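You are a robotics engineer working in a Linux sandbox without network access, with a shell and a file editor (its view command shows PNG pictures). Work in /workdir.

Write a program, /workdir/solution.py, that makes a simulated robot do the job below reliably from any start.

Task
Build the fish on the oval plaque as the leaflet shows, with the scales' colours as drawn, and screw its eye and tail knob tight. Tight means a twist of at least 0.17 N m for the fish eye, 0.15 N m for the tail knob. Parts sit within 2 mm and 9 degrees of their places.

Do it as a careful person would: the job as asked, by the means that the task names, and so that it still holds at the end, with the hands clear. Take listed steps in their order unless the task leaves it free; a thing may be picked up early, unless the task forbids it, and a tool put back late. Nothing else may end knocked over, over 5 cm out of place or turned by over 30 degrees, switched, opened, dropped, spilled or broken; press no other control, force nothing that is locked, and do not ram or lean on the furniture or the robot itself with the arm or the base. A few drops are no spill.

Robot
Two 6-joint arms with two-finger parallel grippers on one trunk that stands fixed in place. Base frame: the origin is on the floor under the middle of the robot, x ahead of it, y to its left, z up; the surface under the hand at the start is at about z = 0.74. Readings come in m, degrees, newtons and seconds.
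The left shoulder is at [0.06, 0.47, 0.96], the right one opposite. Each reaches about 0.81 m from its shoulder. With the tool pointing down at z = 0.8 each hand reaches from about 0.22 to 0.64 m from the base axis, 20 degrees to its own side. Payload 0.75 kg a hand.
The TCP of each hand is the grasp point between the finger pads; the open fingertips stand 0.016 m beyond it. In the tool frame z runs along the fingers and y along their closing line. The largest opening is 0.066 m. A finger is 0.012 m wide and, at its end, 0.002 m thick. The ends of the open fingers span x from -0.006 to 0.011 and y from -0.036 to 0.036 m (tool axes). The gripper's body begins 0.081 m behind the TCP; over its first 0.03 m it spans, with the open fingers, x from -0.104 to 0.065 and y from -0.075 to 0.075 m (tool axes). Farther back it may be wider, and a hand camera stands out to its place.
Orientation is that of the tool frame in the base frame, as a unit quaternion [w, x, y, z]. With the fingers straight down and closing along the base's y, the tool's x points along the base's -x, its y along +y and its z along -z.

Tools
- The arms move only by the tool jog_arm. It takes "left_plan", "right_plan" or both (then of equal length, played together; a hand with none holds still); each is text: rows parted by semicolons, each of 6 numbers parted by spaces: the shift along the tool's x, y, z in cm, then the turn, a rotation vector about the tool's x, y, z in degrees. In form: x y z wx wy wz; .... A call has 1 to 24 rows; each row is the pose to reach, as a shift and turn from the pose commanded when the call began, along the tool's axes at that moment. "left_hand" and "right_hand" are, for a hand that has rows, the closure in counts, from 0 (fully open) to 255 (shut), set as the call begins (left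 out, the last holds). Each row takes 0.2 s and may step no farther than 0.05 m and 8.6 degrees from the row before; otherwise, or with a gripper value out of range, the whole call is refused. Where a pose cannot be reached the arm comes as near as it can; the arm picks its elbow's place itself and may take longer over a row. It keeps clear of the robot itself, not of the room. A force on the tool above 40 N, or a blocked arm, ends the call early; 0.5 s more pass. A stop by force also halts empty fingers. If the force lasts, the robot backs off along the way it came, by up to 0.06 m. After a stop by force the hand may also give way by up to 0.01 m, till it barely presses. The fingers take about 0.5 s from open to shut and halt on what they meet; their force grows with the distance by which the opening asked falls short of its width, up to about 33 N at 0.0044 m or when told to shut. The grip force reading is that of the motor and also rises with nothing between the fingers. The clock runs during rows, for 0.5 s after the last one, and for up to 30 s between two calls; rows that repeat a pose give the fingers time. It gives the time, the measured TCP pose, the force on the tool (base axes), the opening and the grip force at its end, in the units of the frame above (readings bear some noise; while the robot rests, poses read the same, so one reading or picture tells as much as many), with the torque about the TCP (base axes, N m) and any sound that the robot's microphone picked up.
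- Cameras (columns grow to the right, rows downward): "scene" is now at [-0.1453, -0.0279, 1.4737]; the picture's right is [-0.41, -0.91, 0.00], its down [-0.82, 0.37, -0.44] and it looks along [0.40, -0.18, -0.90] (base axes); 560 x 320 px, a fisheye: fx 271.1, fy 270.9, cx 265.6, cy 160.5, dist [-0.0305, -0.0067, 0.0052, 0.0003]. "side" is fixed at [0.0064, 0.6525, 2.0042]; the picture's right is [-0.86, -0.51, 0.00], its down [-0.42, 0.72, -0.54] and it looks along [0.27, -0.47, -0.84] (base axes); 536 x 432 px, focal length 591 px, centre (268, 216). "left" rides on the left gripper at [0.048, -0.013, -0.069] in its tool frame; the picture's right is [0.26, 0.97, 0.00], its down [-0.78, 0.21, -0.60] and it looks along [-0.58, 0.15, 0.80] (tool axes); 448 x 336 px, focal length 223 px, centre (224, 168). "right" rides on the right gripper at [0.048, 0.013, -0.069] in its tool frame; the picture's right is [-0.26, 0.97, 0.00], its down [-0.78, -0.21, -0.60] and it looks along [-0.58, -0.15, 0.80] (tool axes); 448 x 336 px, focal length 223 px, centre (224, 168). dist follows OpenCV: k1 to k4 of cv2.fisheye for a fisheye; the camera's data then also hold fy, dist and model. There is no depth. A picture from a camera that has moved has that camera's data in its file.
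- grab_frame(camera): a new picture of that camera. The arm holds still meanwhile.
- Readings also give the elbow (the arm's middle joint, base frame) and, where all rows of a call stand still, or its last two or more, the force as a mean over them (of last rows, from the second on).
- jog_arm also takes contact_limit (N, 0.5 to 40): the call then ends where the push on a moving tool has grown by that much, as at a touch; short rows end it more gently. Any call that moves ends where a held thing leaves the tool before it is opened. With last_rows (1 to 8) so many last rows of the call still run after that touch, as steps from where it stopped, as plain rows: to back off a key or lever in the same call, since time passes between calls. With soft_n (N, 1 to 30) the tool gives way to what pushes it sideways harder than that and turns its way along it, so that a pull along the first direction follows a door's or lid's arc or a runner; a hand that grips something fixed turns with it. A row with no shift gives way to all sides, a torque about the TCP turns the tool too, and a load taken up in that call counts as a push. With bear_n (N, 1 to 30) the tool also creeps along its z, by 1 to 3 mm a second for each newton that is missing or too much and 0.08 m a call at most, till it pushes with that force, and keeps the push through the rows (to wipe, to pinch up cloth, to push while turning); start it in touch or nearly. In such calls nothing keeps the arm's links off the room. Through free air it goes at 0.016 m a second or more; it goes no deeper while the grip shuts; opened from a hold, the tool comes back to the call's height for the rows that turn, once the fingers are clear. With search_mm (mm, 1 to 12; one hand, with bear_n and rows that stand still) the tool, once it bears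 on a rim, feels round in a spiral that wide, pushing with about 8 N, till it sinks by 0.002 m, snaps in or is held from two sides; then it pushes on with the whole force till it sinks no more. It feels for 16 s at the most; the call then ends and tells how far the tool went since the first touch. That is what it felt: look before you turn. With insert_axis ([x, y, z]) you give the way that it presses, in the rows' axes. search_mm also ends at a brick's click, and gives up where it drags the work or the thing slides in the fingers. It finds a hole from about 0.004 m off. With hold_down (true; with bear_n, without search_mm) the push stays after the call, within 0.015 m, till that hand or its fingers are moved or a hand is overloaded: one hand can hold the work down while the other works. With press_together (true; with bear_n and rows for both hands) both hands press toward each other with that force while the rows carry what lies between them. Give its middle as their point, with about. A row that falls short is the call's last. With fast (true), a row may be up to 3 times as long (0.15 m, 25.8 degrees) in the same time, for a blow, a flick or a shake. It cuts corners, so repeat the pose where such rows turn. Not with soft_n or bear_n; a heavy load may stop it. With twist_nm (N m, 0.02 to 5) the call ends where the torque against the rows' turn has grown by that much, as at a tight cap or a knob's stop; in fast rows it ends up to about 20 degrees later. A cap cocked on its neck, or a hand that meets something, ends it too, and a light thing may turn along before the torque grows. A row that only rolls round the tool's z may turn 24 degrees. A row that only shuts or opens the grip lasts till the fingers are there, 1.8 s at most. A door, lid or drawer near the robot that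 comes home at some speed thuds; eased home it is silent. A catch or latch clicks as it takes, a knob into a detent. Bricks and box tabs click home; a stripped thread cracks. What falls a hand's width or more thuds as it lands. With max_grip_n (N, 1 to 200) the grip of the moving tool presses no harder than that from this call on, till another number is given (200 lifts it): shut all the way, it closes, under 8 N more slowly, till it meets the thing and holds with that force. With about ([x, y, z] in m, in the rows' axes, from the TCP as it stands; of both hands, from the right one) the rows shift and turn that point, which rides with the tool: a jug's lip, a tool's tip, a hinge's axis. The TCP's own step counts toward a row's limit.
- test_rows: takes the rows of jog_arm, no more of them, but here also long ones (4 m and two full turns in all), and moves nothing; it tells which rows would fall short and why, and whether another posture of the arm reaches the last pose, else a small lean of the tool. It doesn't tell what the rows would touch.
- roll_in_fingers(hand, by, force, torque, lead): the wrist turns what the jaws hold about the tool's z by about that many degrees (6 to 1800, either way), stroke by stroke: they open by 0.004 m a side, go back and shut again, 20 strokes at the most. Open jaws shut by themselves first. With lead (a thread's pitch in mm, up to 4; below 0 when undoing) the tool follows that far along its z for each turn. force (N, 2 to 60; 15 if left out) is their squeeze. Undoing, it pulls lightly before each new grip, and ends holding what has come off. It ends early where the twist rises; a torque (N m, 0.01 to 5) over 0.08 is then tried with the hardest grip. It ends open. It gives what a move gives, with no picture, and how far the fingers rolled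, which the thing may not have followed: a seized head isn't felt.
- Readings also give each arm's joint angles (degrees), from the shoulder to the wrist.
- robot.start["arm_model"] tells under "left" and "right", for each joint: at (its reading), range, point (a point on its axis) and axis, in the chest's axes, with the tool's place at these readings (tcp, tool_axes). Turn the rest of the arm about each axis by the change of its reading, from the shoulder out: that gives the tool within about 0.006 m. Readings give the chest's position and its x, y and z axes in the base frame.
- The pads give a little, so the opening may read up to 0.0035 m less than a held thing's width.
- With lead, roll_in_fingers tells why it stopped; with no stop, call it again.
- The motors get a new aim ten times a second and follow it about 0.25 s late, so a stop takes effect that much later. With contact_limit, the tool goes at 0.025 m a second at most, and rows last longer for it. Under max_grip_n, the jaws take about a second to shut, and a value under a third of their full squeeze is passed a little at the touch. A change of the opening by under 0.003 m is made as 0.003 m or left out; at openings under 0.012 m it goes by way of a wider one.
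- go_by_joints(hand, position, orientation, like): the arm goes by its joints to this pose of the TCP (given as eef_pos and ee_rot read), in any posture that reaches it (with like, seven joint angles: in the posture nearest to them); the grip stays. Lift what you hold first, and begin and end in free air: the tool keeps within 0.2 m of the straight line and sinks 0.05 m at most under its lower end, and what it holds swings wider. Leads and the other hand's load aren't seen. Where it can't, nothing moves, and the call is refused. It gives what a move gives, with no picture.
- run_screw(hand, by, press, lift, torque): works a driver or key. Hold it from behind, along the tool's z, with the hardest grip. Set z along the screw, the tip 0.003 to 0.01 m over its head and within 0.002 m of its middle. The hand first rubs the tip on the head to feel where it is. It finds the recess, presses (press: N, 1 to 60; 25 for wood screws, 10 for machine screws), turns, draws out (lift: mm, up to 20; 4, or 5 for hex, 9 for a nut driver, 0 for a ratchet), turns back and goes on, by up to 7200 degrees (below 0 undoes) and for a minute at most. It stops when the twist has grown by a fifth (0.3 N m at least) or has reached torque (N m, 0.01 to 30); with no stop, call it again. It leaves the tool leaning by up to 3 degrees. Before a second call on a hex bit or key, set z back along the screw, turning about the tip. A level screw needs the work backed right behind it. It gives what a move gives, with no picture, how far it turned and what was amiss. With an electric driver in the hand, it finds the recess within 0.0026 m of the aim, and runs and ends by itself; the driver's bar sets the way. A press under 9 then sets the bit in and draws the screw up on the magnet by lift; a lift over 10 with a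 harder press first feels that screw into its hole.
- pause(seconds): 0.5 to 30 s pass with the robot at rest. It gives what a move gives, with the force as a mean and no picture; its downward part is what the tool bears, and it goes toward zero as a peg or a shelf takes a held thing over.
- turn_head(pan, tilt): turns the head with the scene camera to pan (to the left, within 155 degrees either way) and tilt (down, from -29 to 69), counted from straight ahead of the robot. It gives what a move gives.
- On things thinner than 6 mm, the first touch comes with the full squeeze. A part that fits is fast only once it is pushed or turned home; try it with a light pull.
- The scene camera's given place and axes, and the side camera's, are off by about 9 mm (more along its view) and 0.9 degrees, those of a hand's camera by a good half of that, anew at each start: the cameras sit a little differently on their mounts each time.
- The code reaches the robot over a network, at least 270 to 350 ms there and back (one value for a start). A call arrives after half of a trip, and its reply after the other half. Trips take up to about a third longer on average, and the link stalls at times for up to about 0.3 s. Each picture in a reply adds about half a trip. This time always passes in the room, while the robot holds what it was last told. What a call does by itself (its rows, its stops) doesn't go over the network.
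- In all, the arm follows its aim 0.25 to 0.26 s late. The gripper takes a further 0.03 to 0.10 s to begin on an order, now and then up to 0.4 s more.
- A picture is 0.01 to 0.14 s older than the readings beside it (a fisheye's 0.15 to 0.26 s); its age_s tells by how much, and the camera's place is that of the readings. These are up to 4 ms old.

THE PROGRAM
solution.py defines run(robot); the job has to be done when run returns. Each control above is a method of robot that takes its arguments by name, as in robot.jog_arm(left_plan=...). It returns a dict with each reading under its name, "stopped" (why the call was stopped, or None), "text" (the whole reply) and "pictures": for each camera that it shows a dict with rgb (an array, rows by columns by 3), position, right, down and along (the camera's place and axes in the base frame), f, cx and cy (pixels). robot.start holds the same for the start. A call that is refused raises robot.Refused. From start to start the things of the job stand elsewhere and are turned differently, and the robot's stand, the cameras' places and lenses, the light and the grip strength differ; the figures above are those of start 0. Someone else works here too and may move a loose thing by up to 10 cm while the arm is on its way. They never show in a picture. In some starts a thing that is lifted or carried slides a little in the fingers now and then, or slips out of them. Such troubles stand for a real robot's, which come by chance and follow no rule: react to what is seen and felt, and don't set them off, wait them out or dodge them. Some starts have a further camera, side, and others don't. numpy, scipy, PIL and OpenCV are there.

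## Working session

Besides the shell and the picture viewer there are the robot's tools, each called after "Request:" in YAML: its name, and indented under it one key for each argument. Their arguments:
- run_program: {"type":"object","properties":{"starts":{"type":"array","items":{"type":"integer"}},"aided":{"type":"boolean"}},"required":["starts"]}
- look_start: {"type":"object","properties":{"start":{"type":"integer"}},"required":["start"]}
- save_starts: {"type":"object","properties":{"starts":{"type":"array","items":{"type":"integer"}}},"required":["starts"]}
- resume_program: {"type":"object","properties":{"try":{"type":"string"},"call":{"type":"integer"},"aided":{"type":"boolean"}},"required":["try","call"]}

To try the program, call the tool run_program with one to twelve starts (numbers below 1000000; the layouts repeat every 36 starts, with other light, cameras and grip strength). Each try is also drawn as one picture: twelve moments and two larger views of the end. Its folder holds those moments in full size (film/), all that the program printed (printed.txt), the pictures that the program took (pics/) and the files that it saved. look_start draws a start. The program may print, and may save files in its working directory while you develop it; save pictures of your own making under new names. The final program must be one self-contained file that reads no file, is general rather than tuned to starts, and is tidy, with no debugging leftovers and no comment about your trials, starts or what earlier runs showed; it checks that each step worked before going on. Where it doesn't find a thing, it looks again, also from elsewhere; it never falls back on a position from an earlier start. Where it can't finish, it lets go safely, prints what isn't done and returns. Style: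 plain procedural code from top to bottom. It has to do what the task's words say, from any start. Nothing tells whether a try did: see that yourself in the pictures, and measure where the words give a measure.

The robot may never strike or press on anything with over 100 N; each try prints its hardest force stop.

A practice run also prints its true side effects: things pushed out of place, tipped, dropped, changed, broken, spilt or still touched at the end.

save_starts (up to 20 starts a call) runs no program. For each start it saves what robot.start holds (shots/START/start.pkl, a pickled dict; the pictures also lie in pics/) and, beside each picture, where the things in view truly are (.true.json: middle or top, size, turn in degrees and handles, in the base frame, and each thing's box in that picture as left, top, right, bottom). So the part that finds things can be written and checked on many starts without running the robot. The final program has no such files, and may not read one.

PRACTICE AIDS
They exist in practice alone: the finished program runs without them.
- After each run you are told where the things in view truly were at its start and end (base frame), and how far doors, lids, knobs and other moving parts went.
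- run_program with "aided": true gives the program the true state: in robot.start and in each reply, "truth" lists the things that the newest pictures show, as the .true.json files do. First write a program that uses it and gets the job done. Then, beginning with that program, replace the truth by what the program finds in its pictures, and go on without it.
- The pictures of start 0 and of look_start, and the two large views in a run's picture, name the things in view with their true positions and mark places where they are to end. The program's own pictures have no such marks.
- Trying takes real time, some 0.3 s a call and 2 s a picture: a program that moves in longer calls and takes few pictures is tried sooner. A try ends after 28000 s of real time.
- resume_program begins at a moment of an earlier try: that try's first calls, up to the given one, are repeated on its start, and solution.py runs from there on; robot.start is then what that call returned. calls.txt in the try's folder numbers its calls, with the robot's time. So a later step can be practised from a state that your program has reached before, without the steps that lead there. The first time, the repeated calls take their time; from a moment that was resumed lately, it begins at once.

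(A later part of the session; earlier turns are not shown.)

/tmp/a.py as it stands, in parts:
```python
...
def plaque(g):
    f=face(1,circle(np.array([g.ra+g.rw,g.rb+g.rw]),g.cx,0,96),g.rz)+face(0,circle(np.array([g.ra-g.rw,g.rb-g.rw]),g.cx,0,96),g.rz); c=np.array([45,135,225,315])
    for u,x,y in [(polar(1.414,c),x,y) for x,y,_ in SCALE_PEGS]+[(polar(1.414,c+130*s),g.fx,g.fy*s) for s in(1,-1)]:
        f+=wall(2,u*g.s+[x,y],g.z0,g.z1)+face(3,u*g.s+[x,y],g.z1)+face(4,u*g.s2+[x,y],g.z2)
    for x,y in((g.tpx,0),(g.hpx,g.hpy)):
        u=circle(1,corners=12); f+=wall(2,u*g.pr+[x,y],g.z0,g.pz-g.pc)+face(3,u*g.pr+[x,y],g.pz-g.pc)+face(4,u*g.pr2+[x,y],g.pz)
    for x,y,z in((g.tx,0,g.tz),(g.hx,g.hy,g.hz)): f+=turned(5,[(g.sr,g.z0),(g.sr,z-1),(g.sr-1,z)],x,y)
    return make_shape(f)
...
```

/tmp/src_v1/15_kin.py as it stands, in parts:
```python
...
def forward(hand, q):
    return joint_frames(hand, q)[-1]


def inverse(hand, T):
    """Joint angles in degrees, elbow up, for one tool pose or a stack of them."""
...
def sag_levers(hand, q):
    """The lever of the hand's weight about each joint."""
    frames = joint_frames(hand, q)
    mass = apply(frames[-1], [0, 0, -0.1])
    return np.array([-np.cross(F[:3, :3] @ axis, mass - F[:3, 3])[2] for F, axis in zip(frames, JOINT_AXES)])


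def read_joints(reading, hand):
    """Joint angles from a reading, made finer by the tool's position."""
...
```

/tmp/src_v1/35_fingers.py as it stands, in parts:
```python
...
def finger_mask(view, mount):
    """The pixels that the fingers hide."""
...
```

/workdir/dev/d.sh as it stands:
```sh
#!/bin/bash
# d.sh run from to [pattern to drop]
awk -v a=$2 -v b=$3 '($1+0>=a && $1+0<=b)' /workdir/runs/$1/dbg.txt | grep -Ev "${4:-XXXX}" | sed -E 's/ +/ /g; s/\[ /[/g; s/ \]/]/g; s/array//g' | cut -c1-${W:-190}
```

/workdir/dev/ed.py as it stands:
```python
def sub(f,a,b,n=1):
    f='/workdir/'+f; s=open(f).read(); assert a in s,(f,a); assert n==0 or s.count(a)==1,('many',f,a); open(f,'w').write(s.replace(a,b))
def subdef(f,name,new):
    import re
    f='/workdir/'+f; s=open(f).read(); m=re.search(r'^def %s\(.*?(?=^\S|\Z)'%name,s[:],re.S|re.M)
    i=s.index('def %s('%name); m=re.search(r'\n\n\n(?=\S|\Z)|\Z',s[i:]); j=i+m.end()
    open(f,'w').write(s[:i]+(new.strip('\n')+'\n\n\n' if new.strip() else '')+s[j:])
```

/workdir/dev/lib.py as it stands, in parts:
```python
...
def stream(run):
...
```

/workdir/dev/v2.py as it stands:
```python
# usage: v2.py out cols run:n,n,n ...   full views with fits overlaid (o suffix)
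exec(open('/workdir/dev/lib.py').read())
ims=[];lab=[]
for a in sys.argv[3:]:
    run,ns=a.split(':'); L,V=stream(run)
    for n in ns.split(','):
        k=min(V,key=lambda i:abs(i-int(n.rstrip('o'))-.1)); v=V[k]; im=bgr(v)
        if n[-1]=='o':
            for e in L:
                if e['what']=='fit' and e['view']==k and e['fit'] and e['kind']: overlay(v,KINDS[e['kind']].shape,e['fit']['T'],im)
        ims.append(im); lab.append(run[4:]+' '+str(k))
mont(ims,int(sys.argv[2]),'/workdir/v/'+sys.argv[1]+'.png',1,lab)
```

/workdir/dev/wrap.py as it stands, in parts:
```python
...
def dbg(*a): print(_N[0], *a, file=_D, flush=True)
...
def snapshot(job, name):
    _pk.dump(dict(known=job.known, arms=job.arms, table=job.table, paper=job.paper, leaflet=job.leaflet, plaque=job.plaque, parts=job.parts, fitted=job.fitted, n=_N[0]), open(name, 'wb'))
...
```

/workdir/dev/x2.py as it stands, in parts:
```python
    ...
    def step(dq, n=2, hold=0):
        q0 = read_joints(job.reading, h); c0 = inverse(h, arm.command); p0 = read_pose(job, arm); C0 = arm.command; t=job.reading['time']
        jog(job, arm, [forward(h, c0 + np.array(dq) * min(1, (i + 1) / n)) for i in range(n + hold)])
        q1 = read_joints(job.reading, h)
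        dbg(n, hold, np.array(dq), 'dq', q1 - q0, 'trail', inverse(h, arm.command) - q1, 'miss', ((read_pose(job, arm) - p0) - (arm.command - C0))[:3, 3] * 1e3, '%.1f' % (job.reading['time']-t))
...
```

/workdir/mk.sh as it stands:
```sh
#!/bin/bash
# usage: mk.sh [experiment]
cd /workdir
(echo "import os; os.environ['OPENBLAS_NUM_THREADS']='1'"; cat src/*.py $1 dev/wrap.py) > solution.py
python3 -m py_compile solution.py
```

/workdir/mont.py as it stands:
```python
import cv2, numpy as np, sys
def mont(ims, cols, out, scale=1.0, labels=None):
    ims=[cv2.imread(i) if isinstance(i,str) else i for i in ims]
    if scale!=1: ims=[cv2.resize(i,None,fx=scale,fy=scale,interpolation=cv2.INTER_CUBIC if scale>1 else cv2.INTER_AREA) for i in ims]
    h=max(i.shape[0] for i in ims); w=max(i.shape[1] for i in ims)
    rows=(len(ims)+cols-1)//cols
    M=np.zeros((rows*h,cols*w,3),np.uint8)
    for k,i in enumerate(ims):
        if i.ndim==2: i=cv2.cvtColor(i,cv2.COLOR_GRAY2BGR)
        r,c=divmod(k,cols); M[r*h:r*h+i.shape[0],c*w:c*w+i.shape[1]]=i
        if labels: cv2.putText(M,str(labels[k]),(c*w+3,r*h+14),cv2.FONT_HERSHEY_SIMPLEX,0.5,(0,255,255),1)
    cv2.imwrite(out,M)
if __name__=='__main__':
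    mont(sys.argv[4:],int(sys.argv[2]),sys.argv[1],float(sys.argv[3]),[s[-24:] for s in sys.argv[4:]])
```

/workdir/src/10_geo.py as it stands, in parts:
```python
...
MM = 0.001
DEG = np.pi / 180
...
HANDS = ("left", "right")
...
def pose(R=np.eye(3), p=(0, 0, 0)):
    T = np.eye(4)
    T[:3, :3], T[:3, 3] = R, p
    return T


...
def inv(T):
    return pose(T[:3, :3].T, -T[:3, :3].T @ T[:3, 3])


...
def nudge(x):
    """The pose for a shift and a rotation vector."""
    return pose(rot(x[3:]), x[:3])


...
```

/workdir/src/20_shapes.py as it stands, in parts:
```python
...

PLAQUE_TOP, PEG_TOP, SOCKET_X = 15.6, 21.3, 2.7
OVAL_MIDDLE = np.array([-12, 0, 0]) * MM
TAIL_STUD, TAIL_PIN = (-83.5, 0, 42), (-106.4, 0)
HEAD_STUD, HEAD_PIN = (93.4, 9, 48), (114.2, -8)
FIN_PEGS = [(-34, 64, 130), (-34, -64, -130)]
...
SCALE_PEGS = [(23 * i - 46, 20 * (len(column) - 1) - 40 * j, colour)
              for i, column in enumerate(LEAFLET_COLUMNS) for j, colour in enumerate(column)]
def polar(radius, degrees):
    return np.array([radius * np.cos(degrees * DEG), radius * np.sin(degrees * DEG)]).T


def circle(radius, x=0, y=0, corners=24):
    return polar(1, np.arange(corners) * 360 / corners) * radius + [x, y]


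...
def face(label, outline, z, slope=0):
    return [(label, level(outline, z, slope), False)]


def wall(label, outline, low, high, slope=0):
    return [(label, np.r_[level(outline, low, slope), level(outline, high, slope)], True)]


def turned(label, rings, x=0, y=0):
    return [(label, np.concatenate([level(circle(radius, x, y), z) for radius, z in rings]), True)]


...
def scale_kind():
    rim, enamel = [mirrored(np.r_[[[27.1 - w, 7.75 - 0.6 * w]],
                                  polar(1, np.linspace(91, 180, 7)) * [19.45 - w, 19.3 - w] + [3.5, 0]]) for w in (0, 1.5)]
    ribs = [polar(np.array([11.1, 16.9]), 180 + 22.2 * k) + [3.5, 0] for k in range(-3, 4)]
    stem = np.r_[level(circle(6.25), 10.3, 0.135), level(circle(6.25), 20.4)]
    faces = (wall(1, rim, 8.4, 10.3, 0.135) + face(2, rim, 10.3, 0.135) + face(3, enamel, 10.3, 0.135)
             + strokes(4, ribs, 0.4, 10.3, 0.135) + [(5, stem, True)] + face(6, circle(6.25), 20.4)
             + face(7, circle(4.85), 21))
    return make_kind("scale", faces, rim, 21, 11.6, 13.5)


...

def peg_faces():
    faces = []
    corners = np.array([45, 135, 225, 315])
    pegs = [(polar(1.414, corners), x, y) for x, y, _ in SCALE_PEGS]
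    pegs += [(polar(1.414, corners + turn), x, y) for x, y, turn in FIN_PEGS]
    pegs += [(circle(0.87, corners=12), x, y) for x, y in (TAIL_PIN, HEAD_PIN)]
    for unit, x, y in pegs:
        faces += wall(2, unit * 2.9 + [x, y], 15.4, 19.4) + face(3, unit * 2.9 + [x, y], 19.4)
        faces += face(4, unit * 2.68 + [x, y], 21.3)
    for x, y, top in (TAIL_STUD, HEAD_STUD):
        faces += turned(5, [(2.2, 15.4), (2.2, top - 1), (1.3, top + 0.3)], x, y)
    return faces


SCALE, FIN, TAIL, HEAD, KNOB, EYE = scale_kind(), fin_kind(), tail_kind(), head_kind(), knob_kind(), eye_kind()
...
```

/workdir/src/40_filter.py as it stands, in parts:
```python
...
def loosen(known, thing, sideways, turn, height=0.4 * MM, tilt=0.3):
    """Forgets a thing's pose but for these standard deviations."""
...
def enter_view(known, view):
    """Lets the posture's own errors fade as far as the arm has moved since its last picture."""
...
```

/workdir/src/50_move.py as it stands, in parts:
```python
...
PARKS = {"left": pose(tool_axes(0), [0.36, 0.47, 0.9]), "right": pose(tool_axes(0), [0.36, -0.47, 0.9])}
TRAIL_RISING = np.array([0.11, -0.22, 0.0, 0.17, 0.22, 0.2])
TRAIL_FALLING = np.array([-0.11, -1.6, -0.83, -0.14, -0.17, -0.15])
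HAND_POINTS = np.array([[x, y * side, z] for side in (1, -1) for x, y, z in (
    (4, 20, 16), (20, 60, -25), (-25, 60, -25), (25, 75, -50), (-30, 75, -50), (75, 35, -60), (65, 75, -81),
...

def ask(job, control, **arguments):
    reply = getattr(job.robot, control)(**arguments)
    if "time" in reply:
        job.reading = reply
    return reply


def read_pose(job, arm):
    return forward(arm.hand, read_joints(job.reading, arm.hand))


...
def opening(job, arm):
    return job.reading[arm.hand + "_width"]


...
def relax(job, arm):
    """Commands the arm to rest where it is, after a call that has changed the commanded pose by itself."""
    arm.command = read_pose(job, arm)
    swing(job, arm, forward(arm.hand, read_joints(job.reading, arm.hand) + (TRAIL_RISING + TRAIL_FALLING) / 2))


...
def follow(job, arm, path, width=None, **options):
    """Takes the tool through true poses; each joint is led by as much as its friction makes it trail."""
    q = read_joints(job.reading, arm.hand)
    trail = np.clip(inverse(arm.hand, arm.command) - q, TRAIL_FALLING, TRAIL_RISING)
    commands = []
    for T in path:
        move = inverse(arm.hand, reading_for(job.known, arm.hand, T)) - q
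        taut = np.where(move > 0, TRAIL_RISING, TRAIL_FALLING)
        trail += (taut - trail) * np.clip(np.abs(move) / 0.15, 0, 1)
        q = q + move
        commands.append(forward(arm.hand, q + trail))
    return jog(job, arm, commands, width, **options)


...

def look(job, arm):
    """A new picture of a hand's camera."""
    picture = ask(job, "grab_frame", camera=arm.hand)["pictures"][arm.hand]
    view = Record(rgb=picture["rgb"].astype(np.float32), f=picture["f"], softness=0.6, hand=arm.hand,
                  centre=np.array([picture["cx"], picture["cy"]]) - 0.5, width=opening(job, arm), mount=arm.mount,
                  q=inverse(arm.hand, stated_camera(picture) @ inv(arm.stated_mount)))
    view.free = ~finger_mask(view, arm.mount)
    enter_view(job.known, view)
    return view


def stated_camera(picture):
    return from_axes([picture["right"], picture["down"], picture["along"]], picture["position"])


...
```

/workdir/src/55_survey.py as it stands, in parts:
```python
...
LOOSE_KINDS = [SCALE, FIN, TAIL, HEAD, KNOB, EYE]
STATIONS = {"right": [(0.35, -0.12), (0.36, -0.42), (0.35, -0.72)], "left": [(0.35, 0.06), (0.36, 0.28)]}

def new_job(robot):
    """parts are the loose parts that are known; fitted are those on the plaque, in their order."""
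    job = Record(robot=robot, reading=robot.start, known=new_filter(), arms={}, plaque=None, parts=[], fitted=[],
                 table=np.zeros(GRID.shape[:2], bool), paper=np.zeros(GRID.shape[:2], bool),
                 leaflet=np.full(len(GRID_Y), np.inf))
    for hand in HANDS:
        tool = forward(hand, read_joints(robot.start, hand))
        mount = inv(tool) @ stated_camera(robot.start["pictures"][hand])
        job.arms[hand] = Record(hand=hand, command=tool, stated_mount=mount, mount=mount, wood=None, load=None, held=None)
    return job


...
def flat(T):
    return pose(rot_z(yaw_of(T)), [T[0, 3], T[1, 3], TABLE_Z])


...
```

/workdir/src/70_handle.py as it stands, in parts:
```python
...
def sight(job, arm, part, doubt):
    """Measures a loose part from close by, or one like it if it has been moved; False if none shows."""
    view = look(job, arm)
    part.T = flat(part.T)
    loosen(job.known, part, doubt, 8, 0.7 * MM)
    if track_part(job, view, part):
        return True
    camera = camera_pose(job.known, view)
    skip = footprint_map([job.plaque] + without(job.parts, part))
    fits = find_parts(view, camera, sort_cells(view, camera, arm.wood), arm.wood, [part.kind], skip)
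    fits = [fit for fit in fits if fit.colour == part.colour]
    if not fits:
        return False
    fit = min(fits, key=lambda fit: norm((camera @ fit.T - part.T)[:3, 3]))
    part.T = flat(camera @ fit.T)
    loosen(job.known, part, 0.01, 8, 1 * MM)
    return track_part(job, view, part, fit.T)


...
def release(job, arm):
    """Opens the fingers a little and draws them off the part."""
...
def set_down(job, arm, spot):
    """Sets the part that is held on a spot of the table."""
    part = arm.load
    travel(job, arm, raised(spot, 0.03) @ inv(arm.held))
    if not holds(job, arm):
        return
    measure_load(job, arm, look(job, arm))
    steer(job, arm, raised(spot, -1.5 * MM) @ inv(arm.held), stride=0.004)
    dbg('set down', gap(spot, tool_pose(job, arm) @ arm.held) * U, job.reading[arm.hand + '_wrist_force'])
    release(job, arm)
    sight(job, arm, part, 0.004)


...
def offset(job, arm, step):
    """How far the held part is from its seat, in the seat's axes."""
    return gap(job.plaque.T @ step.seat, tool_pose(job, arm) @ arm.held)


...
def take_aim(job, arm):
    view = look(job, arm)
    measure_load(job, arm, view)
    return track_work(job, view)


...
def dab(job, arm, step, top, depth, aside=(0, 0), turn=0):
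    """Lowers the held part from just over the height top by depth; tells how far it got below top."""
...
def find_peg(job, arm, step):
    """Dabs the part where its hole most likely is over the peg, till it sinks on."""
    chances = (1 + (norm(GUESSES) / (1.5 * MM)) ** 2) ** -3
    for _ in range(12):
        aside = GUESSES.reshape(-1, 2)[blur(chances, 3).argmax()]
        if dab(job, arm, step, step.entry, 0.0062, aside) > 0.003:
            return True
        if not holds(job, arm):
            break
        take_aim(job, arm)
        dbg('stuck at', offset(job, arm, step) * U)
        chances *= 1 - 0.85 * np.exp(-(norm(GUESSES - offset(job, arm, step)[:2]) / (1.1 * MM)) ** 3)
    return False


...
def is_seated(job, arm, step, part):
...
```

```bash
cd /workdir && cat > /tmp/e.py <<'EOF'
exec(open('/workdir/dev/ed.py').read())
f='src/50_move.py'
subdef(f,'ask','''
def ask(job, control, **arguments):
    reply = getattr(job.robot, control)(**arguments)
    if "time" in reply:
        job.reading = reply
        for arm in job.arms.values():
            arm.q = read_joints(reply, arm.hand)
    return reply
''')
subdef(f,'read_pose','')
sub(f,'read_pose(job, arm)','forward(arm.hand, arm.q)',0)
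sub(f,'read_joints(job.reading, arm.hand)','arm.q',0)
subdef(f,'look','''
def look(job, arm):
    """A new picture of a hand's camera; the camera's stated place also tells where the joints have crept to."""
    picture = ask(job, "grab_frame", camera=arm.hand)["pictures"][arm.hand]
    arm.q = inverse(arm.hand, inv(arm.stated_bias) @ stated_camera(picture) @ inv(arm.stated_mount))
    view = Record(rgb=picture["rgb"].astype(np.float32), f=picture["f"], softness=0.6, hand=arm.hand, q=arm.q,
                  centre=np.array([picture["cx"], picture["cy"]]) - 0.5, width=opening(job, arm), mount=arm.mount)
    view.free = ~finger_mask(view, arm.mount)
    enter_view(job.known, view)
    return view
''')
f='src/55_survey.py'
sub(f,'''        tool = forward(hand, read_joints(robot.start, hand))
        mount = inv(tool) @ stated_camera(robot.start["pictures"][hand])
        job.arms[hand] = Record(hand=hand, command=tool, stated_mount=mount, mount=mount, wood=None, load=None, held=None)
''','''        q, camera = read_joints(robot.start, hand), stated_camera(robot.start["pictures"][hand])
        tool = forward(hand, q)
        mount = pose((inv(tool) @ camera)[:3, :3], CAMERA_PLACES[hand])
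        job.arms[hand] = Record(hand=hand, q=q, command=tool, stated_mount=mount, stated_bias=camera @ inv(tool @ mount),
                                mount=mount, wood=None, load=None, gripped=None, held=None)
''')
sub(f,'STATIONS = {','CAMERA_PLACES = {"left": (0.0478, -0.0127, -0.0694), "right": (0.0478, 0.0127, -0.0694)}\nSTATIONS = {')
f='src/20_shapes.py'
sub(f,'PLAQUE_TOP, PEG_TOP, SOCKET_X = 15.6, 21.3, 2.7','PLAQUE_TOP, PEG_TOP, SOCKET_X = 16, 21.6, 3.5')
sub(f,'(-83.5, 0, 42), (-106.4, 0)','(-83, 0, 42.2), (-106.1, 0)')
sub(f,'(93.4, 9, 48), (114.2, -8)','(93.1, 8.7, 48.5), (114.2, -8)')
subdef(f,'peg_faces','''
def peg_faces():
    faces = []
    corners = np.array([45, 135, 225, 315])
    pegs = [(polar(1.414, corners), x, y, PEG_TOP) for x, y, _ in SCALE_PEGS]
    pegs += [(polar(1.414, corners + turn), x, y, PEG_TOP) for x, y, turn in FIN_PEGS]
    pegs += [(circle(0.88, corners=12), x, y, PEG_TOP - 1.1) for x, y in (TAIL_PIN, HEAD_PIN)]
    for unit, x, y, top in pegs:
        faces += wall(2, unit * 3.36 + [x, y], PLAQUE_TOP, top - 1.5) + face(3, unit * 3.36 + [x, y], top - 1.5)
        faces += face(4, unit * 2.6 + [x, y], top)
    for x, y, top in (TAIL_STUD, HEAD_STUD):
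        faces += turned(5, [(2.2, PLAQUE_TOP), (2.2, top - 1), (1.3, top + 0.3)], x, y)
    return faces
''')
sub(f,'rim, 21, 11.6, 13.5)','rim, 21, 11.6, 14.8)')
EOF
python3 /tmp/e.py; grep -n "read_pose\|read_joints" src/*.py; sed -n 1,60p dev/b1.py; cat dev/z1.py; W=170 dev/d.sh 014_start5 200 232
```

```text
src/15_kin.py:42:def read_joints(reading, hand):
src/50_move.py:19:            arm.q = read_joints(reply, arm.hand)
src/55_survey.py:14:        q, camera = read_joints(robot.start, hand), stated_camera(robot.start["pictures"][hand])
exec(open('/workdir/dev/lib.py').read())
import re
for run in sys.argv[1:]:
    L,V=stream(run); D=open('/workdir/runs/%s/dbg.txt'%run).read()
    for n,tag in re.findall(r'^(\d+) (ON|stuck|aim)',D,re.M):
        n=int(n); F=[e for e in L if e['what']=='fit' and e['view']==n]; v=V[n]
        a=[e for e in F if e['who']=='measure_load'][0]; p=[e for e in F if e['kind']=='plaque'][0]; k=KINDS[a['kind']]
        if tag=='aim' and not re.search(r'^%d dab'%(n+1),D,re.M): continue
        free=v.free&~grow(paint(v,k.shape,a['fit']['T']),6)
        steps=leaflet_steps(); i=min(range(len(steps)),key=lambda i:norm(gap(p['T0']@steps[i].seat,a['fit']['T'])[:2])+(steps[i].kind is not k))
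        for s in steps[:min(i,4)]: free&=~grow(paint(v,s.kind.shape,p['T0']@s.seat),5)
        C=carried_to(inv(steps[i].seat)); f=fit_shape(v,PLAQUE.shape,p['T0'],C@variances(.003,.5,.0015,.5)@C.T,[(2,1.2),(1,1)],None,free)
        cov=np.linalg.inv(f.information+np.linalg.inv(C@variances(.003,.5,.0015,.5)@C.T)); Ci=carried_to(steps[i].seat)
        print(run[9:],n,tag,k.name,'filt',(gap(p['fit']['T']@steps[i].seat,a['fit']['T'])*U)[:3],'direct',(gap(f.T@steps[i].seat,a['fit']['T'])*U),'%.2f'%f.score,'sd',np.sqrt(np.diag(Ci@cov@Ci.T))[:3]*1e3)
exec(open('/workdir/dev/lib.py').read())
from collections import defaultdict
R=defaultdict(list)
for run in sys.argv[1:]:
    L,V=stream(run); last=None
    for e in L:
        if e['what']=='fit' and e['who']=='track_part' and e['fit'] and e['fit']['score']>.5 and norm(e['fit']['T'][:3,3])<.145:
            T=V[e['view']].C@e['fit']['T']; last=(e['kind'],(T[2,3]-TABLE_Z)*1e3,T[:2,3])
        if e['what']=='call' and e['k'].get('right_hand')==255 and last:
            R[last[0]].append('%s z%.1f w%.1f'%(run[9:],last[1],e['r']['right_width']*1e3)); last=None
for k in R: print(k,'; '.join(R[k]))
201 fit measure_load 201 head 0.89 strain 0.7 x [-0.16 0.14 0.71 -0.05 0.13 0.37]
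201 fit measure_load 201 head 0.88 strain 0.1 x [-0.14 0.16 0.73 -0.02 0.07 0.38]
201 fit track_plaque 201 plaque 0.89 strain 1.4 x [0.03 0.13 -0.08 0.04 0.01 0.24]
201 aim True [0.87 -2.76 40.76 -0.45 -0.39 0.01] held [3.3 0.04 32.28]
203 fit measure_load 203 head 0.89 strain 0.7 x [-0.18 0.13 0.71 0. 0.17 0.39]
203 fit measure_load 203 head 0.89 strain 0.1 x [-0.18 0.15 0.72 -0.04 0.18 0.38]
203 fit track_plaque 203 plaque 0.86 strain 0.1 x [0.04 -0.03 0.07 -0.01 -0.02 -0.02]
203 aim True [0.79 -2.16 32.29 -0.41 -0.26 0.2] held [3.32 0.03 32.28]
204 dab [0. 0.] 0 [-2.11 -0.17 30.43 0.16 0.2 -0.23] [-2.7, 0.1, 17.3]
205 fit measure_load 205 head 0.89 strain 2.3 x [0.43 -0.06 0.87 -0.12 -1.47 0.17]
205 fit measure_load 205 head 0.89 strain 0.1 x [0.49 -0.01 0.9 -0.23 -1.7 0.14]
205 fit track_plaque 205 plaque 0.90 strain 0.1 x [0.06 0.07 -0.06 -0.02 0.01 0.01]
205 stuck at [-1.56 -0.4 30.64 0.03 -1.43 -0.45]
206 dab [0.25 0.] 0 [-0.39 -2.04 24.01 -0.24 -0.05 0.37] [1.7, 1.6, -0.1]
208 fit measure_load 208 head 0.90 strain 2.6 x [0.47 -0.12 0.83 -0.07 -1.63 0.2]
208 fit measure_load 208 head 0.90 strain 0.1 x [0.53 -0.11 0.77 -0.29 -1.8 0.15]
208 fit track_plaque 208 plaque 0.85 strain 0.4 x [0.03 -0.07 0.01 -0.03 -0.08 0.02]
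208 ON head [-0.35 -1.93 6.88 -0.19 -0.16 0.14] heading 0.09025113059066253
209 dab [0. 0.] 0 [-1.81 -1.65 1.38 -0.06 -0.01 0.17] [-5.7, -2.2, 12.7]
210 fit measure_load 210 head 0.89 strain 21.4 x [1.77 -0.11 0.88 0. -5.43 -0.42]
210 fit measure_load 210 head 0.90 strain 0.4 x [1.85 -0.08 0.8 -0.27 -5.72 -0.49]
210 fit track_plaque 210 plaque 0.83 strain 0.9 x [-0.22 0.21 -0.16 0.01 0.01 0.04]
210 ON head [-0.33 -1.81 1.51 -0.03 -3.83 -0.47] heading 0.7013440862750251
214 fit track_plaque 214 plaque 0.89 strain 1.0 x [0.05 0.08 -0.14 -0.15 -0.04 -0.09]
214 fit is_seated 214 head 0.88 strain 0.4 x [-0.9 0.6 0.59 0.2 0.35 -0.41]
214 RESULT head [-0.9 0.6 0.59 0.2 0.35 -0.41] 0.8831738384650427 None
214 ===== tail knob [0.33 -0.57] right 0.0 q [-20. 19. 133. -0. 28. -24.] False t 351.3
218 fit track_part 218 tail knob 0.63 strain 0.1 x [1.35 -0.53 -0.19 -0. -0.02 -0.31]
218 sighted [1.3 -0.52 -0.07 0.01 0.01 -0.] tool off [0.89 -0.42 -40.19 0.1 -0.19 -0.56]
220 fit track_part 220 tail knob 0.69 strain 0.4 x [0.14 -0.38 -0.56 0.09 -0.02 0.4]
220 sighted [1.5 -0.98 -0.26 0.07 -0.01 -0.] tool off [0.37 -0.43 -16.36 0.08 0.04 -0.18]
222 fit track_part 222 tail knob 0.64 strain 0.3 x [0.36 -0.06 -0.36 0.08 0.02 -2.77]
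222 sighted [1.84 -1.09 -0.17 0.07 0.02 -0.] tool off [1.26 0.13 0.55 -0.04 0.19 -0.14]
223 grip 0.0196
226 fit measure_load 226 tail knob 0.48 strain 0.5 x [0.15 0.15 0.48 0.09 0.18 0.19]
226 fit measure_load 226 tail knob 0.42 strain 1.3 x [0.07 -0.75 1.86 -8.9 0.79 -2.32]
226 fit track_plaque 226 plaque 0.94 strain 0.6 x [0.52 -0.11 0.53 -0. -0.11 -0.19]
226 fit track_work 226 tail 0.89 strain 6.5 x [1.01 -0.5 0.61 -0.9 -0.95 -0.04]
226 fit track_work 226 fin 0.93 strain 1.7 x [0.16 -0.53 0.64 -0. 0.16 0.38]
226 aim True [-0.09 -2.56 27.56 -0.29 -0.02 0.51] held [-1.47 -0.16 18.07]
228 fit measure_load 228 tail knob 0.50 strain 0.4 x [0.16 0.16 0.43 0.05 0.16 0.21]
228 fit measure_load 228 tail knob 0.46 strain 1.7 x [-0.19 -1.45 2.75 -9.92 0.63 -3.72]
228 fit track_plaque 228 plaque 0.91 strain 0.4 x [-0.09 -0.06 0.01 0.09 0.01 0.01]
228 fit track_work 228 fin 0.92 strain 2.5 x [0.28 -0.53 0.94 -0.22 -0.05 0.14]
228 fit track_work 228 tail 0.88 strain 6.0 x [0.94 -0.47 0.78 0.14 -1.06 -0.02]
228 aim True [0.37 -1.49 19.2 -0.45 -0.16 0.32] held [-1.48 -0.17 18.12]
230 fit measure_load 230 tail knob 0.51 strain 0.6 x [0.16 0.15 0.48 0.12 0.29 -0.48]
230 fit measure_load 230 tail knob 0.52 strain 0.3 x [0.03 -0.25 2.13 1.13 -0.04 -0.18]
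230 fit track_plaque 230 plaque 0.90 strain 0.6 x [0.14 0.03 -0.15 0.08 -0.03 0.02]
230 fit track_work 230 fin 0.92 strain 3.1 x [0.31 -0.59 1. -0.24 -0.26 0.15]
230 fit track_work 230 tail 0.89 strain 7.5 x [1. -0.58 0.57 -1.07 -1.05 0.01]
230 aim True [0.32 -0.77 11.06 -0.29 -0.04 -0.65] held [-1.47 -0.17 18.06]
```

```bash
cd /workdir && python3 dev/v2.py a 3 014_start5:218o,226o,230 014_start11:262o,272o,276 && tail -5 runs/014_start5/calls.txt | cut -c1-200
```

```text
226 377.3 s grab_frame
227 379.4 s jog_arm
228 379.7 s grab_frame
229 381.9 s jog_arm
230 382.3 s grab_frame
```

View /workdir/v/a.png

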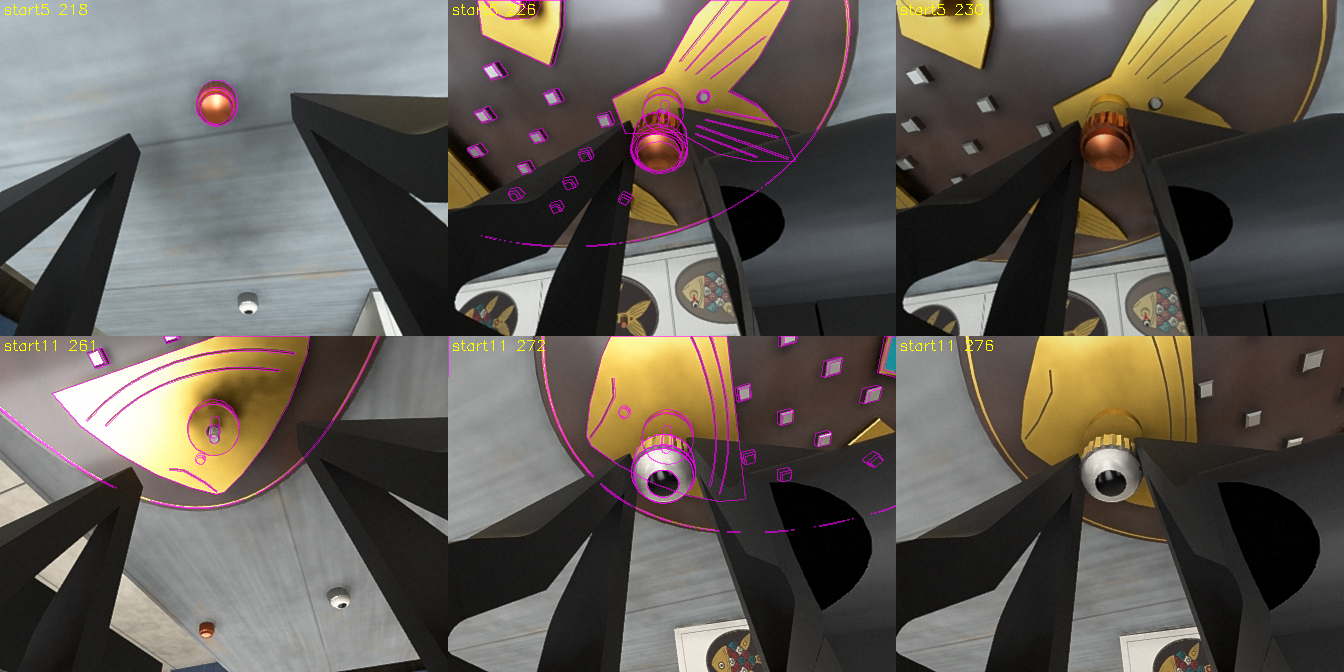

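```bash
cd /workdir && cat > dev/j5.py <<'EOF'
exec(open('/workdir/dev/lib.py').read())
# compare trail predictors in task space
res={}
for run in sys.argv[1:]:
    L,V=stream(run); calls=[e for e in L if e['what']=='call']; h='right'
    for g in (0,.2,.35,.5,.7,1):
        taut=np.array([TRAIL_FALLING,TRAIL_RISING]); q0=None; E=[]
        for e,n in zip(calls,calls[1:]):
            if 'time' not in e['r']: continue
            q=read_joints(e['r'],h)
            if e['name']=='jog_arm' and h+'_plan' in e['k'] and not e['r']['stopped'] and 'bear_n' not in e['k'] and abs(e['r'][h+'_wrist_force'][2])<11:
                rows=np.array([r.split() for r in e['k'][h+'_plan'].split(';')],float)/np.repeat([100,1/DEG],3)
                Q=inverse(h,np.array([e['before'][h]]+[e['before'][h]@nudge(r) for r in rows]))
                tr=Q[-1]-q; mv=q-q0
                d=np.array([next((np.sign(Q[-1,j]-Q[i,j]) for i in range(len(Q)-2,0,-1) if abs(Q[-1,j]-Q[i,j])>.3),np.sign(mv[j]) if abs(mv[j])>.3 else 0) for j in range(6)])
                pred=np.where(d==0,tr,taut[(d>0)*1,range(6)])
                err=(forward(h,Q[-1]-pred)[:3,3]-forward(h,q)[:3,3])*1e3
                if abs(mv).max()<6 and (d!=0).any() and d[1]>0: E.append(err)
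                if g==0 and len(sys.argv)==2: print(e['n'],q.round(),mv.round(1),d,tr,err,e['r'][h+'_wrist_force'])
                for j in range(6):
                    if d[j]: taut[int(d[j]>0),j]+=g*(tr[j]-pred[j])
            q0=q
        E=np.array(E); print(run,g,len(E),E.mean(0),np.sqrt((E**2).mean(0)))
EOF
python3 dev/j5.py 014_start5 | sed -E 's/ +/ /g' | tail -42; python3 dev/j5.py 014_start11 014_start13 014_start2
```

```text
108 [ -3. 28. 114. 2. 39. -93.] [ 0. 2.7 -0.5 -0.1 -2.2 0.3] [ 0. 1. -1. 0. -1. 0.] [ 0.26 -0.41 -0.31 -0.22 -0.21 0.31] [-3.12 0.17 -0.41] [-2.5, 0.0, 2.3]
110 [ -3. 28. 114. 2. 39. -93.] [ 0. 0. -0. -0.1 -0.1 0.3] [0 0 0 0 0 0] [ 0.23 -0.45 -0.29 -0.13 -0.08 0.01] [0. 0. 0.] [-3.2, -0.2, 0.1]
111 [ -3. 18. 112. 2. 51. -93.] [-0. -9.8 -1.8 -0. 11.9 -0.1] [ 0. -1. -1. 0. 1. 0.] [ 0.12 -1.86 -0.98 -0.05 0.28 0.07] [ 1.35 -0.07 2.27] [0.7, -0.6, -8.9]
112 [ 47. 45. 66. 2. 71. -40.] [ 49.6 27.2 -46.2 0.1 19.5 53.6] [ 1. 1. 1. 0. -1. 1.] [-0.1 -0.65 -0.04 0.02 -0.36 0.24] [2.75 0.05 4.2 ] [0.2, 1.1, 0.1]
114 [ 46. 46. 67. 3. 70. -38.] [-0.6 0.7 1. 0.9 -1.2 1.1] [-1. 1. 1. 1. -1. 1.] [-0.16 -0.56 -0.54 0.22 0.14 0.1 ] [2.09 1.77 5.72] [0.6, 2.1, 1.0]
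116 [ 46. 47. 67. 3. 69. -38.] [-0. 0.8 -0.4 0. -0.3 0. ] [ 0. 1. -1. 0. 0. 0.] [-0.17 -0.55 -0.94 0.36 -0.3 -0.43] [1.05 1.09 3.61] [-8.7, -8.1, -0.7]
118 [ 46. 47. 67. 3. 68. -39.] [-0.2 0.9 -0. 0.5 -1.2 -0.8] [ 0. 1. 1. 1. -1. -1.] [-0.12 -0.47 0.09 0.17 -0.14 0.11] [0.04 0.07 1.91] [1.5, 2.2, 1.4]
119 [ 46. 48. 67. 3. 67. -39.] [-0. 1. 0.3 -0. -1.3 0.1] [ 0. 1. 0. 0. -1. 0.] [-0.09 -0.45 0.12 0.2 -0.06 0.31] [0.21 0.23 2.17] [2.4, 2.3, 1.5]
121 [ 47. 48. 69. -0. 64. -36.] [ 1.2 -0.3 2.1 -3.1 -3.1 2.8] [ 1. 1. 1. -1. -1. 1.] [ 0.08 0.06 -0.17 -0.07 -0.05 0. ] [-0.2 -0.23 -1.8 ] [2.7, 2.9, 7.6]
123 [ 47. 48. 69. -0. 64. -36.] [-0. 0.3 -0. -0. -0.1 0. ] [0 0 0 0 0 0] [ 0.1 -0.22 -0.16 -0.06 0.03 0. ] [0. 0. 0.] [-3.6, -4.7, 4.5]
124 [ 47. 47. 68. -0. 66. -36.] [ 0. -1.8 -0.4 -0.1 2.8 0. ] [ 0. -1. -1. 0. 1. 0.] [ 0.09 -2.09 -0.92 0.13 0.24 -0.15] [1.26 1.34 4.97] [2.6, 1.5, -5.9]
125 [ 47. 45. 67. -0. 69. -36.] [ 0. -1.2 -1.1 0. 2.5 0.1] [ 0. -1. -1. 0. 1. 0.] [ 0.04 -2.34 -0.45 0.33 -0.23 -0.39] [0.91 0.97 4.95] [1.3, -0.2, -4.8]
127 [ 47. 44. 66. 0. 72. -36.] [-0. -1.3 -1.4 0.2 3.4 0. ] [ 0. -1. -1. 0. 1. 0.] [ 0.07 -2.33 -0.6 0.02 0.01 -0.25] [0.77 0.82 5.54] [0.6, 0.9, -5.4]
128 [ -0. -3. 125. 2. 58. 2.] [-46.9 -46.8 59.2 1.8 -14.1 37.9] [-1. -1. 1. 1. 1. 1.] [-0.17 -1.28 0.1 -0.01 0.21 0.03] [-0.9 -0.87 -2.11] [7.2, -0.4, -2.7]
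190 [ -3. 0. 145. 3. 35. 117.] [ -2.5 3.4 20. 0.8 -23.1 115.7] [-1. 1. 1. 1. -1. 1.] [ 0.23 -0.28 0.26 -0.41 -0.2 0.97] [-1.87 0.26 -0.56] [1.1, -0.2, 3.6]
192 [ -1. 5. 146. 2. 29. 121.] [ 1.9 5.2 0.9 -0.5 -6.6 3.8] [ 1. 1. 1. -1. -1. 1.] [ 0.33 -0.09 0.23 -0.12 -0.25 0.49] [-1.95 0.92 -1.05] [1.7, -0.8, 3.1]
194 [ -1. 9. 147. 2. 24. 121.] [ 0.1 3.8 0.4 0.1 -4.3 -0.3] [ 0. 1. 1. 0. -1. 0.] [ 0.27 -0.17 0.23 -0.28 -0.26 0.83] [-1.76 0.01 -0.69] [2.2, 0.2, 4.2]
196 [ -1. 9. 147. 2. 24. 121.] [ 0.1 0.1 0.2 -0.3 -0.3 0.4] [ 0. 0. 0. -1. -1. 1.] [ 0.15 -0.22 0.01 0.05 0.04 0.43] [-0.73 0.31 0.01] [1.4, -1.5, 10.9]
197 [ -0. -6. 145. 2. 41. 122.] [ 0.2 -14.8 -2.2 -0.3 16.6 0.6] [ 0. -1. -1. -1. 1. 1.] [-0.07 -1.27 -1.09 0.27 0.66 -0.43] [-0.3 0.98 -0.41] [1.6, -0.6, -9.6]
198 [ 29. 24. 101. 2. 57. 123.] [ 29.5 29.3 -43.8 0.3 15.9 0.9] [ 1. 1. 1. 1. -1. -1.] [ 0.07 -0.65 0.05 -0.02 -0.37 0.05] [ 1.54 -0.15 2.91] [1.4, 0.4, -0.8]
200 [ 29. 25. 102. 1. 55. 123.] [ 0. 1.2 0.5 -0.5 -1.9 0.5] [ 0. 1. 1. -1. -1. 1.] [-0.19 -0.68 -0.08 0.04 -0.34 0.13] [1.65 1.48 3.71] [-0.5, -0.1, -0.7]
202 [ 29. 26. 102. 1. 53. 123.] [-0.1 1. 0.2 0.1 -1.3 -0.3] [ 0. 1. 0. 0. -1. 0.] [-0.18 -0.68 -0.21 0.13 -0.12 -0.03] [0.8 0.45 3.33] [0.6, 1.9, -1.1]
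206 [ 28. 26. 103. 3. 50. 121.] [-0.8 0.2 1.3 1.8 -1.9 -2.7] [-1. 1. 1. 1. -1. -1.] [-0.28 -0.41 -0.19 0.06 -0.03 0.13] [ 1.85 -0.74 2.17] [1.7, 1.6, -0.1]
207 [ 28. 28. 103. 3. 48. 121.] [-0. 2.1 0.4 0.1 -2.5 0.1] [ 0. 1. 1. 0. -1. 0.] [-0.23 -0.5 -0.18 -0.15 0.01 0.3 ] [1.27 0.71 2.79] [-0.1, 0.9, 0.5]
211 [ 28. 30. 104. 4. 46. 121.] [-0.3 0.4 0.1 0. -0.7 -0.3] [ 0. 1. 0. 0. -1. -1.] [-0.15 -0.28 -0.25 -0.02 0.16 0.11] [-0.87 -0.41 0.44] [0.4, 0.6, 3.2]
212 [ 28. 27. 103. 3. 50. 121.] [-0. -2.6 -0.9 -0.3 3.7 0.3] [ 0. -1. -1. -1. 1. 1.] [-0.08 -2.02 -0.53 0.13 0.07 0.04] [-0.68 0.41 1.88] [0.8, 1.1, -5.6]
213 [ 28. 25. 102. 3. 52. 121.] [ 0. -2.1 -0.3 0. 2. -0.2] [ 0. -1. 0. 0. 1. 0.] [-0.04 -1.76 -0.82 0.31 0.49 0.14] [-0.52 -0.24 1.19] [1.6, 0.6, -5.3]
216 [ 28. 24. 102. 3. 54. 121.] [-0. -0.8 -0.6 -0. 1.7 0. ] [ 0. -1. -1. 0. 1. 0.] [-0.02 -1.94 -0.65 0.08 0.11 0.22] [-0.04 -0.04 1.74] [0.0, 1.4, -5.3]
217 [-21. 11. 133. 2. 36. -23.] [ -48.9 -12.8 31.5 -1.7 -17.8 -143.5] [-1. 1. 1. -1. -1. -1.] [ 0.03 -0.22 0.01 -0.14 0.04 0.55] [-0.49 0.95 -0.02] [1.3, -1.0, 3.3]
219 [-21. 16. 133. 2. 32. -22.] [-0. 4.7 0.1 -0. -4.5 0.4] [ 0. 1. 0. 0. -1. 1.] [ 0.24 -0.26 0.05 -0.05 -0.22 0.48] [ 0.27 -0.11 0.21] [0.1, 1.1, 3.8]
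221 [-21. 19. 133. 2. 29. -22.] [ 0. 3.3 0. 0.1 -3.1 0. ] [ 0. 1. 0. 0. -1. 0.] [ 0.14 -0.34 -0.04 0.21 -0.29 0.26] [ 0.77 -0.3 0.58] [-2.7, -0.1, 4.1]
223 [-21. 19. 133. 2. 29. -22.] [ 0. 0.1 -0. 0. -0. 0. ] [0 0 0 0 0 0] [ 0.13 -0.45 -0. 0.21 -0.27 0.26] [0. 0. 0.] [0.0, -0.6, 1.8]
224 [-21. 5. 131. 2. 45. -22.] [ -0. -14.2 -2.2 -0. 16. 0. ] [ 0. -1. -1. 0. 1. 0.] [ 0.13 -1.42 -0.81 0.12 0.4 0.21] [-1.12 0.44 -0.99] [0.5, -0.3, -6.6]
225 [46. 45. 67. 2. 70. 50.] [ 67.1 40.1 -64.3 0.2 24.9 72.5] [ 1. 1. 1. 0. -1. 1.] [-0.04 -0.62 -0.23 0.02 -0.03 0.23] [2.18 0.35 4.83] [-2.2, -0.5, 2.2]
227 [46. 46. 67. 2. 69. 50.] [-0.1 0.9 -0. -0. -0.7 0.1] [ 0. 1. 0. 0. -1. 0.] [-0.11 -0.49 -0.76 -0.34 -0.12 0.56] [0.36 0.38 2.45] [-7.1, -6.3, 2.3]
229 [46. 47. 67. 2. 68. 50.] [-0. 0.8 0.2 -0.1 -1. 0.3] [ 0. 1. 0. 0. -1. 0.] [-0.09 -0.66 0.12 -0.28 -0.23 0.32] [0.96 1. 4.01] [1.2, 1.2, 2.1]
014_start5 0 29 [0.28 0.25 1.19] [1.13 0.64 2.12]
014_start5 0.2 29 [0.15 0.08 0.38] [1.04 0.62 1.73]
014_start5 0.35 29 [ 0.11 -0. 0.18] [1.01 0.61 1.71]
014_start5 0.5 29 [ 0.05 -0.07 0.01] [0.98 0.61 1.66]
014_start5 0.7 29 [-0.03 -0.13 -0.14] [0.98 0.65 1.62]
014_start5 1 29 [-0.12 -0.19 -0.24] [1.1 0.82 1.7 ]
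014_start11 0 42 [0.59 0.46 1.28] [1.08 0.78 2.3 ]
014_start11 0.2 42 [-0.13 -0.28 -0.03] [1.3  1.23 2.12]
014_start11 0.35 42 [-0.21 -0.33 -0.22] [1.46 1.51 2.49]
014_start11 0.5 42 [-0.29 -0.38 -0.41] [1.63 1.82 2.98]
014_start11 0.7 42 [-0.4  -0.48 -0.67] [1.94 2.31 3.76]
014_start11 1 42 [-0.56 -0.69 -1.07] [2.51 3.13 5.04]
014_start13 0 35 [0.23 0.2  0.55] [0.82 0.84 1.75]
014_start13 0.2 35 [-0.05  0.1   0.11] [0.77 0.65 1.42]
014_start13 0.35 35 [-0.03  0.07  0.07] [0.82 0.65 1.39]
014_start13 0.5 35 [-0.01  0.05  0.04] [0.91 0.7  1.39]
014_start13 0.7 35 [-0.    0.02  0.01] [1.08 0.82 1.41]
014_start13 1 35 [ 0.04 -0.01 -0.02] [1.49 1.18 1.55]
014_start2 0 28 [0.76 0.26 0.57] [1.18 0.85 1.66]
014_start2 0.2 28 [0.27 0.05 0.22] [0.98 0.69 1.78]
014_start2 0.35 28 [0.29 0.07 0.19] [1.05 0.65 1.87]
014_start2 0.5 28 [0.31 0.09 0.16] [1.14 0.63 1.93]
014_start2 0.7 28 [0.32 0.11 0.12] [1.26 0.62 1.99]
014_start2 1 28 [0.37 0.11 0.07] [1.53 0.65 2.1 ]
```

```bash
cd /workdir && cat > dev/j6.py <<'EOF'
exec(open('/workdir/dev/lib.py').read())
for run in sys.argv[1:]:
  L,V=stream(run); calls=[e for e in L if e['what']=='call']
  for h in HANDS:
    R=[]; q0=None
    for e,n in zip(calls,calls[1:]):
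        if 'time' not in e['r']: continue
        q=read_joints(e['r'],h)
        if e['name']=='jog_arm' and h+'_plan' in e['k'] and not e['r']['stopped'] and 'bear_n' not in e['k'] and e['r'][h+'_wrist_force'][2]<5:
            rows=np.array([r.split() for r in e['k'][h+'_plan'].split(';')],float)/np.repeat([100,1/DEG],3)
            Q=inverse(h,np.array([e['before'][h]]+[e['before'][h]@nudge(r) for r in rows]))
            tr=Q[-1]-q; mv=q-q0
            d=np.array([next((np.sign(Q[-1,j]-Q[i,j]) for i in range(len(Q)-2,0,-1) if abs(Q[-1,j]-Q[i,j])>.5),0) for j in range(6)])
            R.append((tr,d,sag_levers(h,q)))
        q0=q
    if len(R)<20: continue
    tr,d,lv=map(np.array,zip(*R)); o=''
    for j in range(6):
        for s in (1,-1):
            m=d[:,j]==s
            if j in (1,2):
                c=np.polyfit(lv[m,j]-(.4 if j==1 else .22),tr[m,j],1); o+=' j%d%+d %.2f%+.1fL(%.2f)'%(j+1,s,c[1],c[0],np.std(np.polyval(c,lv[m,j]-(.4 if j==1 else .22))-tr[m,j]))
            else: o+=' j%d%+d %.2f'%(j+1,s,np.median(tr[m,j]))
    print(run,h[0],o)
EOF
python3 dev/j6.py 014_start5 014_start11 014_start13 014_start2 013_start9 013_start21 2>/dev/null
```

```text
014_start5 l  j1+1 0.33 j1-1 -0.05 j2+1 2.70-19.2L(0.16) j2-1 -1.46-2.8L(0.27) j3+1 0.15-4.0L(0.33) j3-1 3.96-75.2L(0.43) j4+1 -0.03 j4-1 nan j5+1 0.81 j5-1 -0.33 j6+1 0.17 j6-1 0.03
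014_start5 r  j1+1 0.09 j1-1 0.00 j2+1 -0.31-0.7L(0.17) j2-1 -1.76-3.3L(0.13) j3+1 0.02-1.5L(0.21) j3-1 -0.80-1.0L(0.17) j4+1 0.32 j4-1 -0.14 j5+1 0.20 j5-1 -0.12 j6+1 0.17 j6-1 -0.20
014_start11 r  j1+1 0.04 j1-1 -0.16 j2+1 -0.18-0.4L(0.38) j2-1 -1.61-4.7L(0.15) j3+1 -0.15+1.3L(0.32) j3-1 -0.58-13.9L(0.95) j4+1 0.19 j4-1 -0.15 j5+1 0.33 j5-1 -0.18 j6+1 0.18 j6-1 -0.20
014_start13 r  j1+1 0.09 j1-1 -0.04 j2+1 -0.26-1.4L(0.14) j2-1 -1.79-4.2L(0.18) j3+1 -0.05+0.2L(0.21) j3-1 -0.70-5.5L(0.32) j4+1 0.11 j4-1 0.10 j5+1 0.28 j5-1 -0.18 j6+1 0.20 j6-1 -0.14
014_start2 r  j1+1 0.04 j1-1 -0.01 j2+1 -0.21-0.9L(0.15) j2-1 -1.77-2.9L(0.13) j3+1 -0.13+0.1L(0.26) j3-1 -0.73-3.0L(0.22) j4+1 0.14 j4-1 0.06 j5+1 0.18 j5-1 -0.24 j6+1 0.21 j6-1 -0.07
013_start9 r  j1+1 0.13 j1-1 -0.10 j2+1 -0.12-1.0L(0.09) j2-1 -1.57-4.5L(0.08) j3+1 -0.09-0.3L(0.18) j3-1 -0.88-0.2L(0.14) j4+1 nan j4-1 nan j5+1 0.19 j5-1 -0.06 j6+1 nan j6-1 -0.03
013_start21 r  j1+1 0.09 j1-1 -0.07 j2+1 -0.24-1.3L(0.07) j2-1 -1.64-3.5L(0.13) j3+1 -0.02+0.9L(0.20) j3-1 -0.65-5.4L(0.22) j4+1 nan j4-1 nan j5+1 0.17 j5-1 -0.24 j6+1 nan j6-1 -0.07
```

```bash
cd /workdir && cat > /tmp/e.py <<'EOF'
exec(open('/workdir/dev/ed.py').read())
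f='src/50_move.py'
sub(f,'''TRAIL_RISING = np.array([0.11, -0.22, 0.0, 0.17, 0.22, 0.2])
TRAIL_FALLING = np.array([-0.11, -1.6, -0.83, -0.14, -0.17, -0.15])
''','')
sub(f,'(TRAIL_RISING + TRAIL_FALLING) / 2','trails(arm.hand, arm.q).mean(0)')
sub(f,'TRAIL_FALLING, TRAIL_RISING)','*trails(arm.hand, q))')
sub(f,'np.where(move > 0, TRAIL_RISING, TRAIL_FALLING)','np.where(move < 0, *trails(arm.hand, q + move))')
sub('src/15_kin.py','def read_joints','''def trails(hand, q):
    """By how much each joint's command exceeds its angle while that angle falls, and while it rises."""
    return (np.array([[-0.1, -0.14, -0.06, -0.14, -0.17, -0.15], [0.1, 0.2, -0.05, 0.17, 0.22, 0.2]])
            - np.array([[0, 3.9, 3, 0, 0, 0], [0, 1.1, 0, 0, 0, 0]]) * sag_levers(hand, q))


def read_joints''')
f='src/70_handle.py'
sub(f,'''    part.T = flat(part.T)
    loosen(job.known, part, doubt, 8, 0.7 * MM)
''','''    loosen(job.known, part, doubt, 8, 2 * MM)
''')
sub(f,'dab(job, arm, step, step.entry, 0.0062, aside) > 0.003','dab(job, arm, step, step.entry, 0.005, aside) > 0.003')
EOF
python3 /tmp/e.py; cat > dev/x6.py <<'EOF'
_steps = leaflet_steps
def leaflet_steps():
    s = _steps(); return [s[2], s[3], s[-2]] if int(os.getcwd().split('start')[1]) % 4 == 1 else [s[-4], s[-3], s[-1]]
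class Done(Exception): pass
def tell(job, arm, step, tag):
    r = job.reading
    dbg(tag, offset(job, arm, step) * U, 'F', r['right_wrist_force'], r['right_ft_torque'], 'w', r['right_width'], 'q6 %.0f' % arm.q[5], r['time'])
def screw(job, arm, step):
    dab(job, arm, step, step.entry, 0.005); tell(job, arm, step, 'DABBED')
    take_aim(job, arm); tell(job, arm, step, 'looked')
    snapshot(job, 'dabbed.pkl')
    for i in range(3):
        ask(job, 'jog_arm', right_plan='; '.join('0 0 0 0 0 %d' % a for a in range(15, 76, 15)), bear_n=4)
        take_aim(job, arm); tell(job, arm, step, 'TURNED')
    for i in range(5):
        r = ask(job, 'roll_in_fingers', hand='right', by=900, torque=0.25, lead=1.0)
        dbg('ROLL', r['stopped'], r.get('fingers rolled'), r.get('strokes')); tell(job, arm, step, 'rolled')
        look(job, arm)
        if r['stopped']: break
    relax(job, arm); release(job, arm); is_seated(job, arm, step, Record(kind=step.kind, colour=step.colour, T=job.plaque.T))
    raise Done
_r0 = run
def run(robot):
    try: _r0(robot)
    except Done: pass
EOF
./mk.sh dev/x6.py
```

```text
(no output)
```

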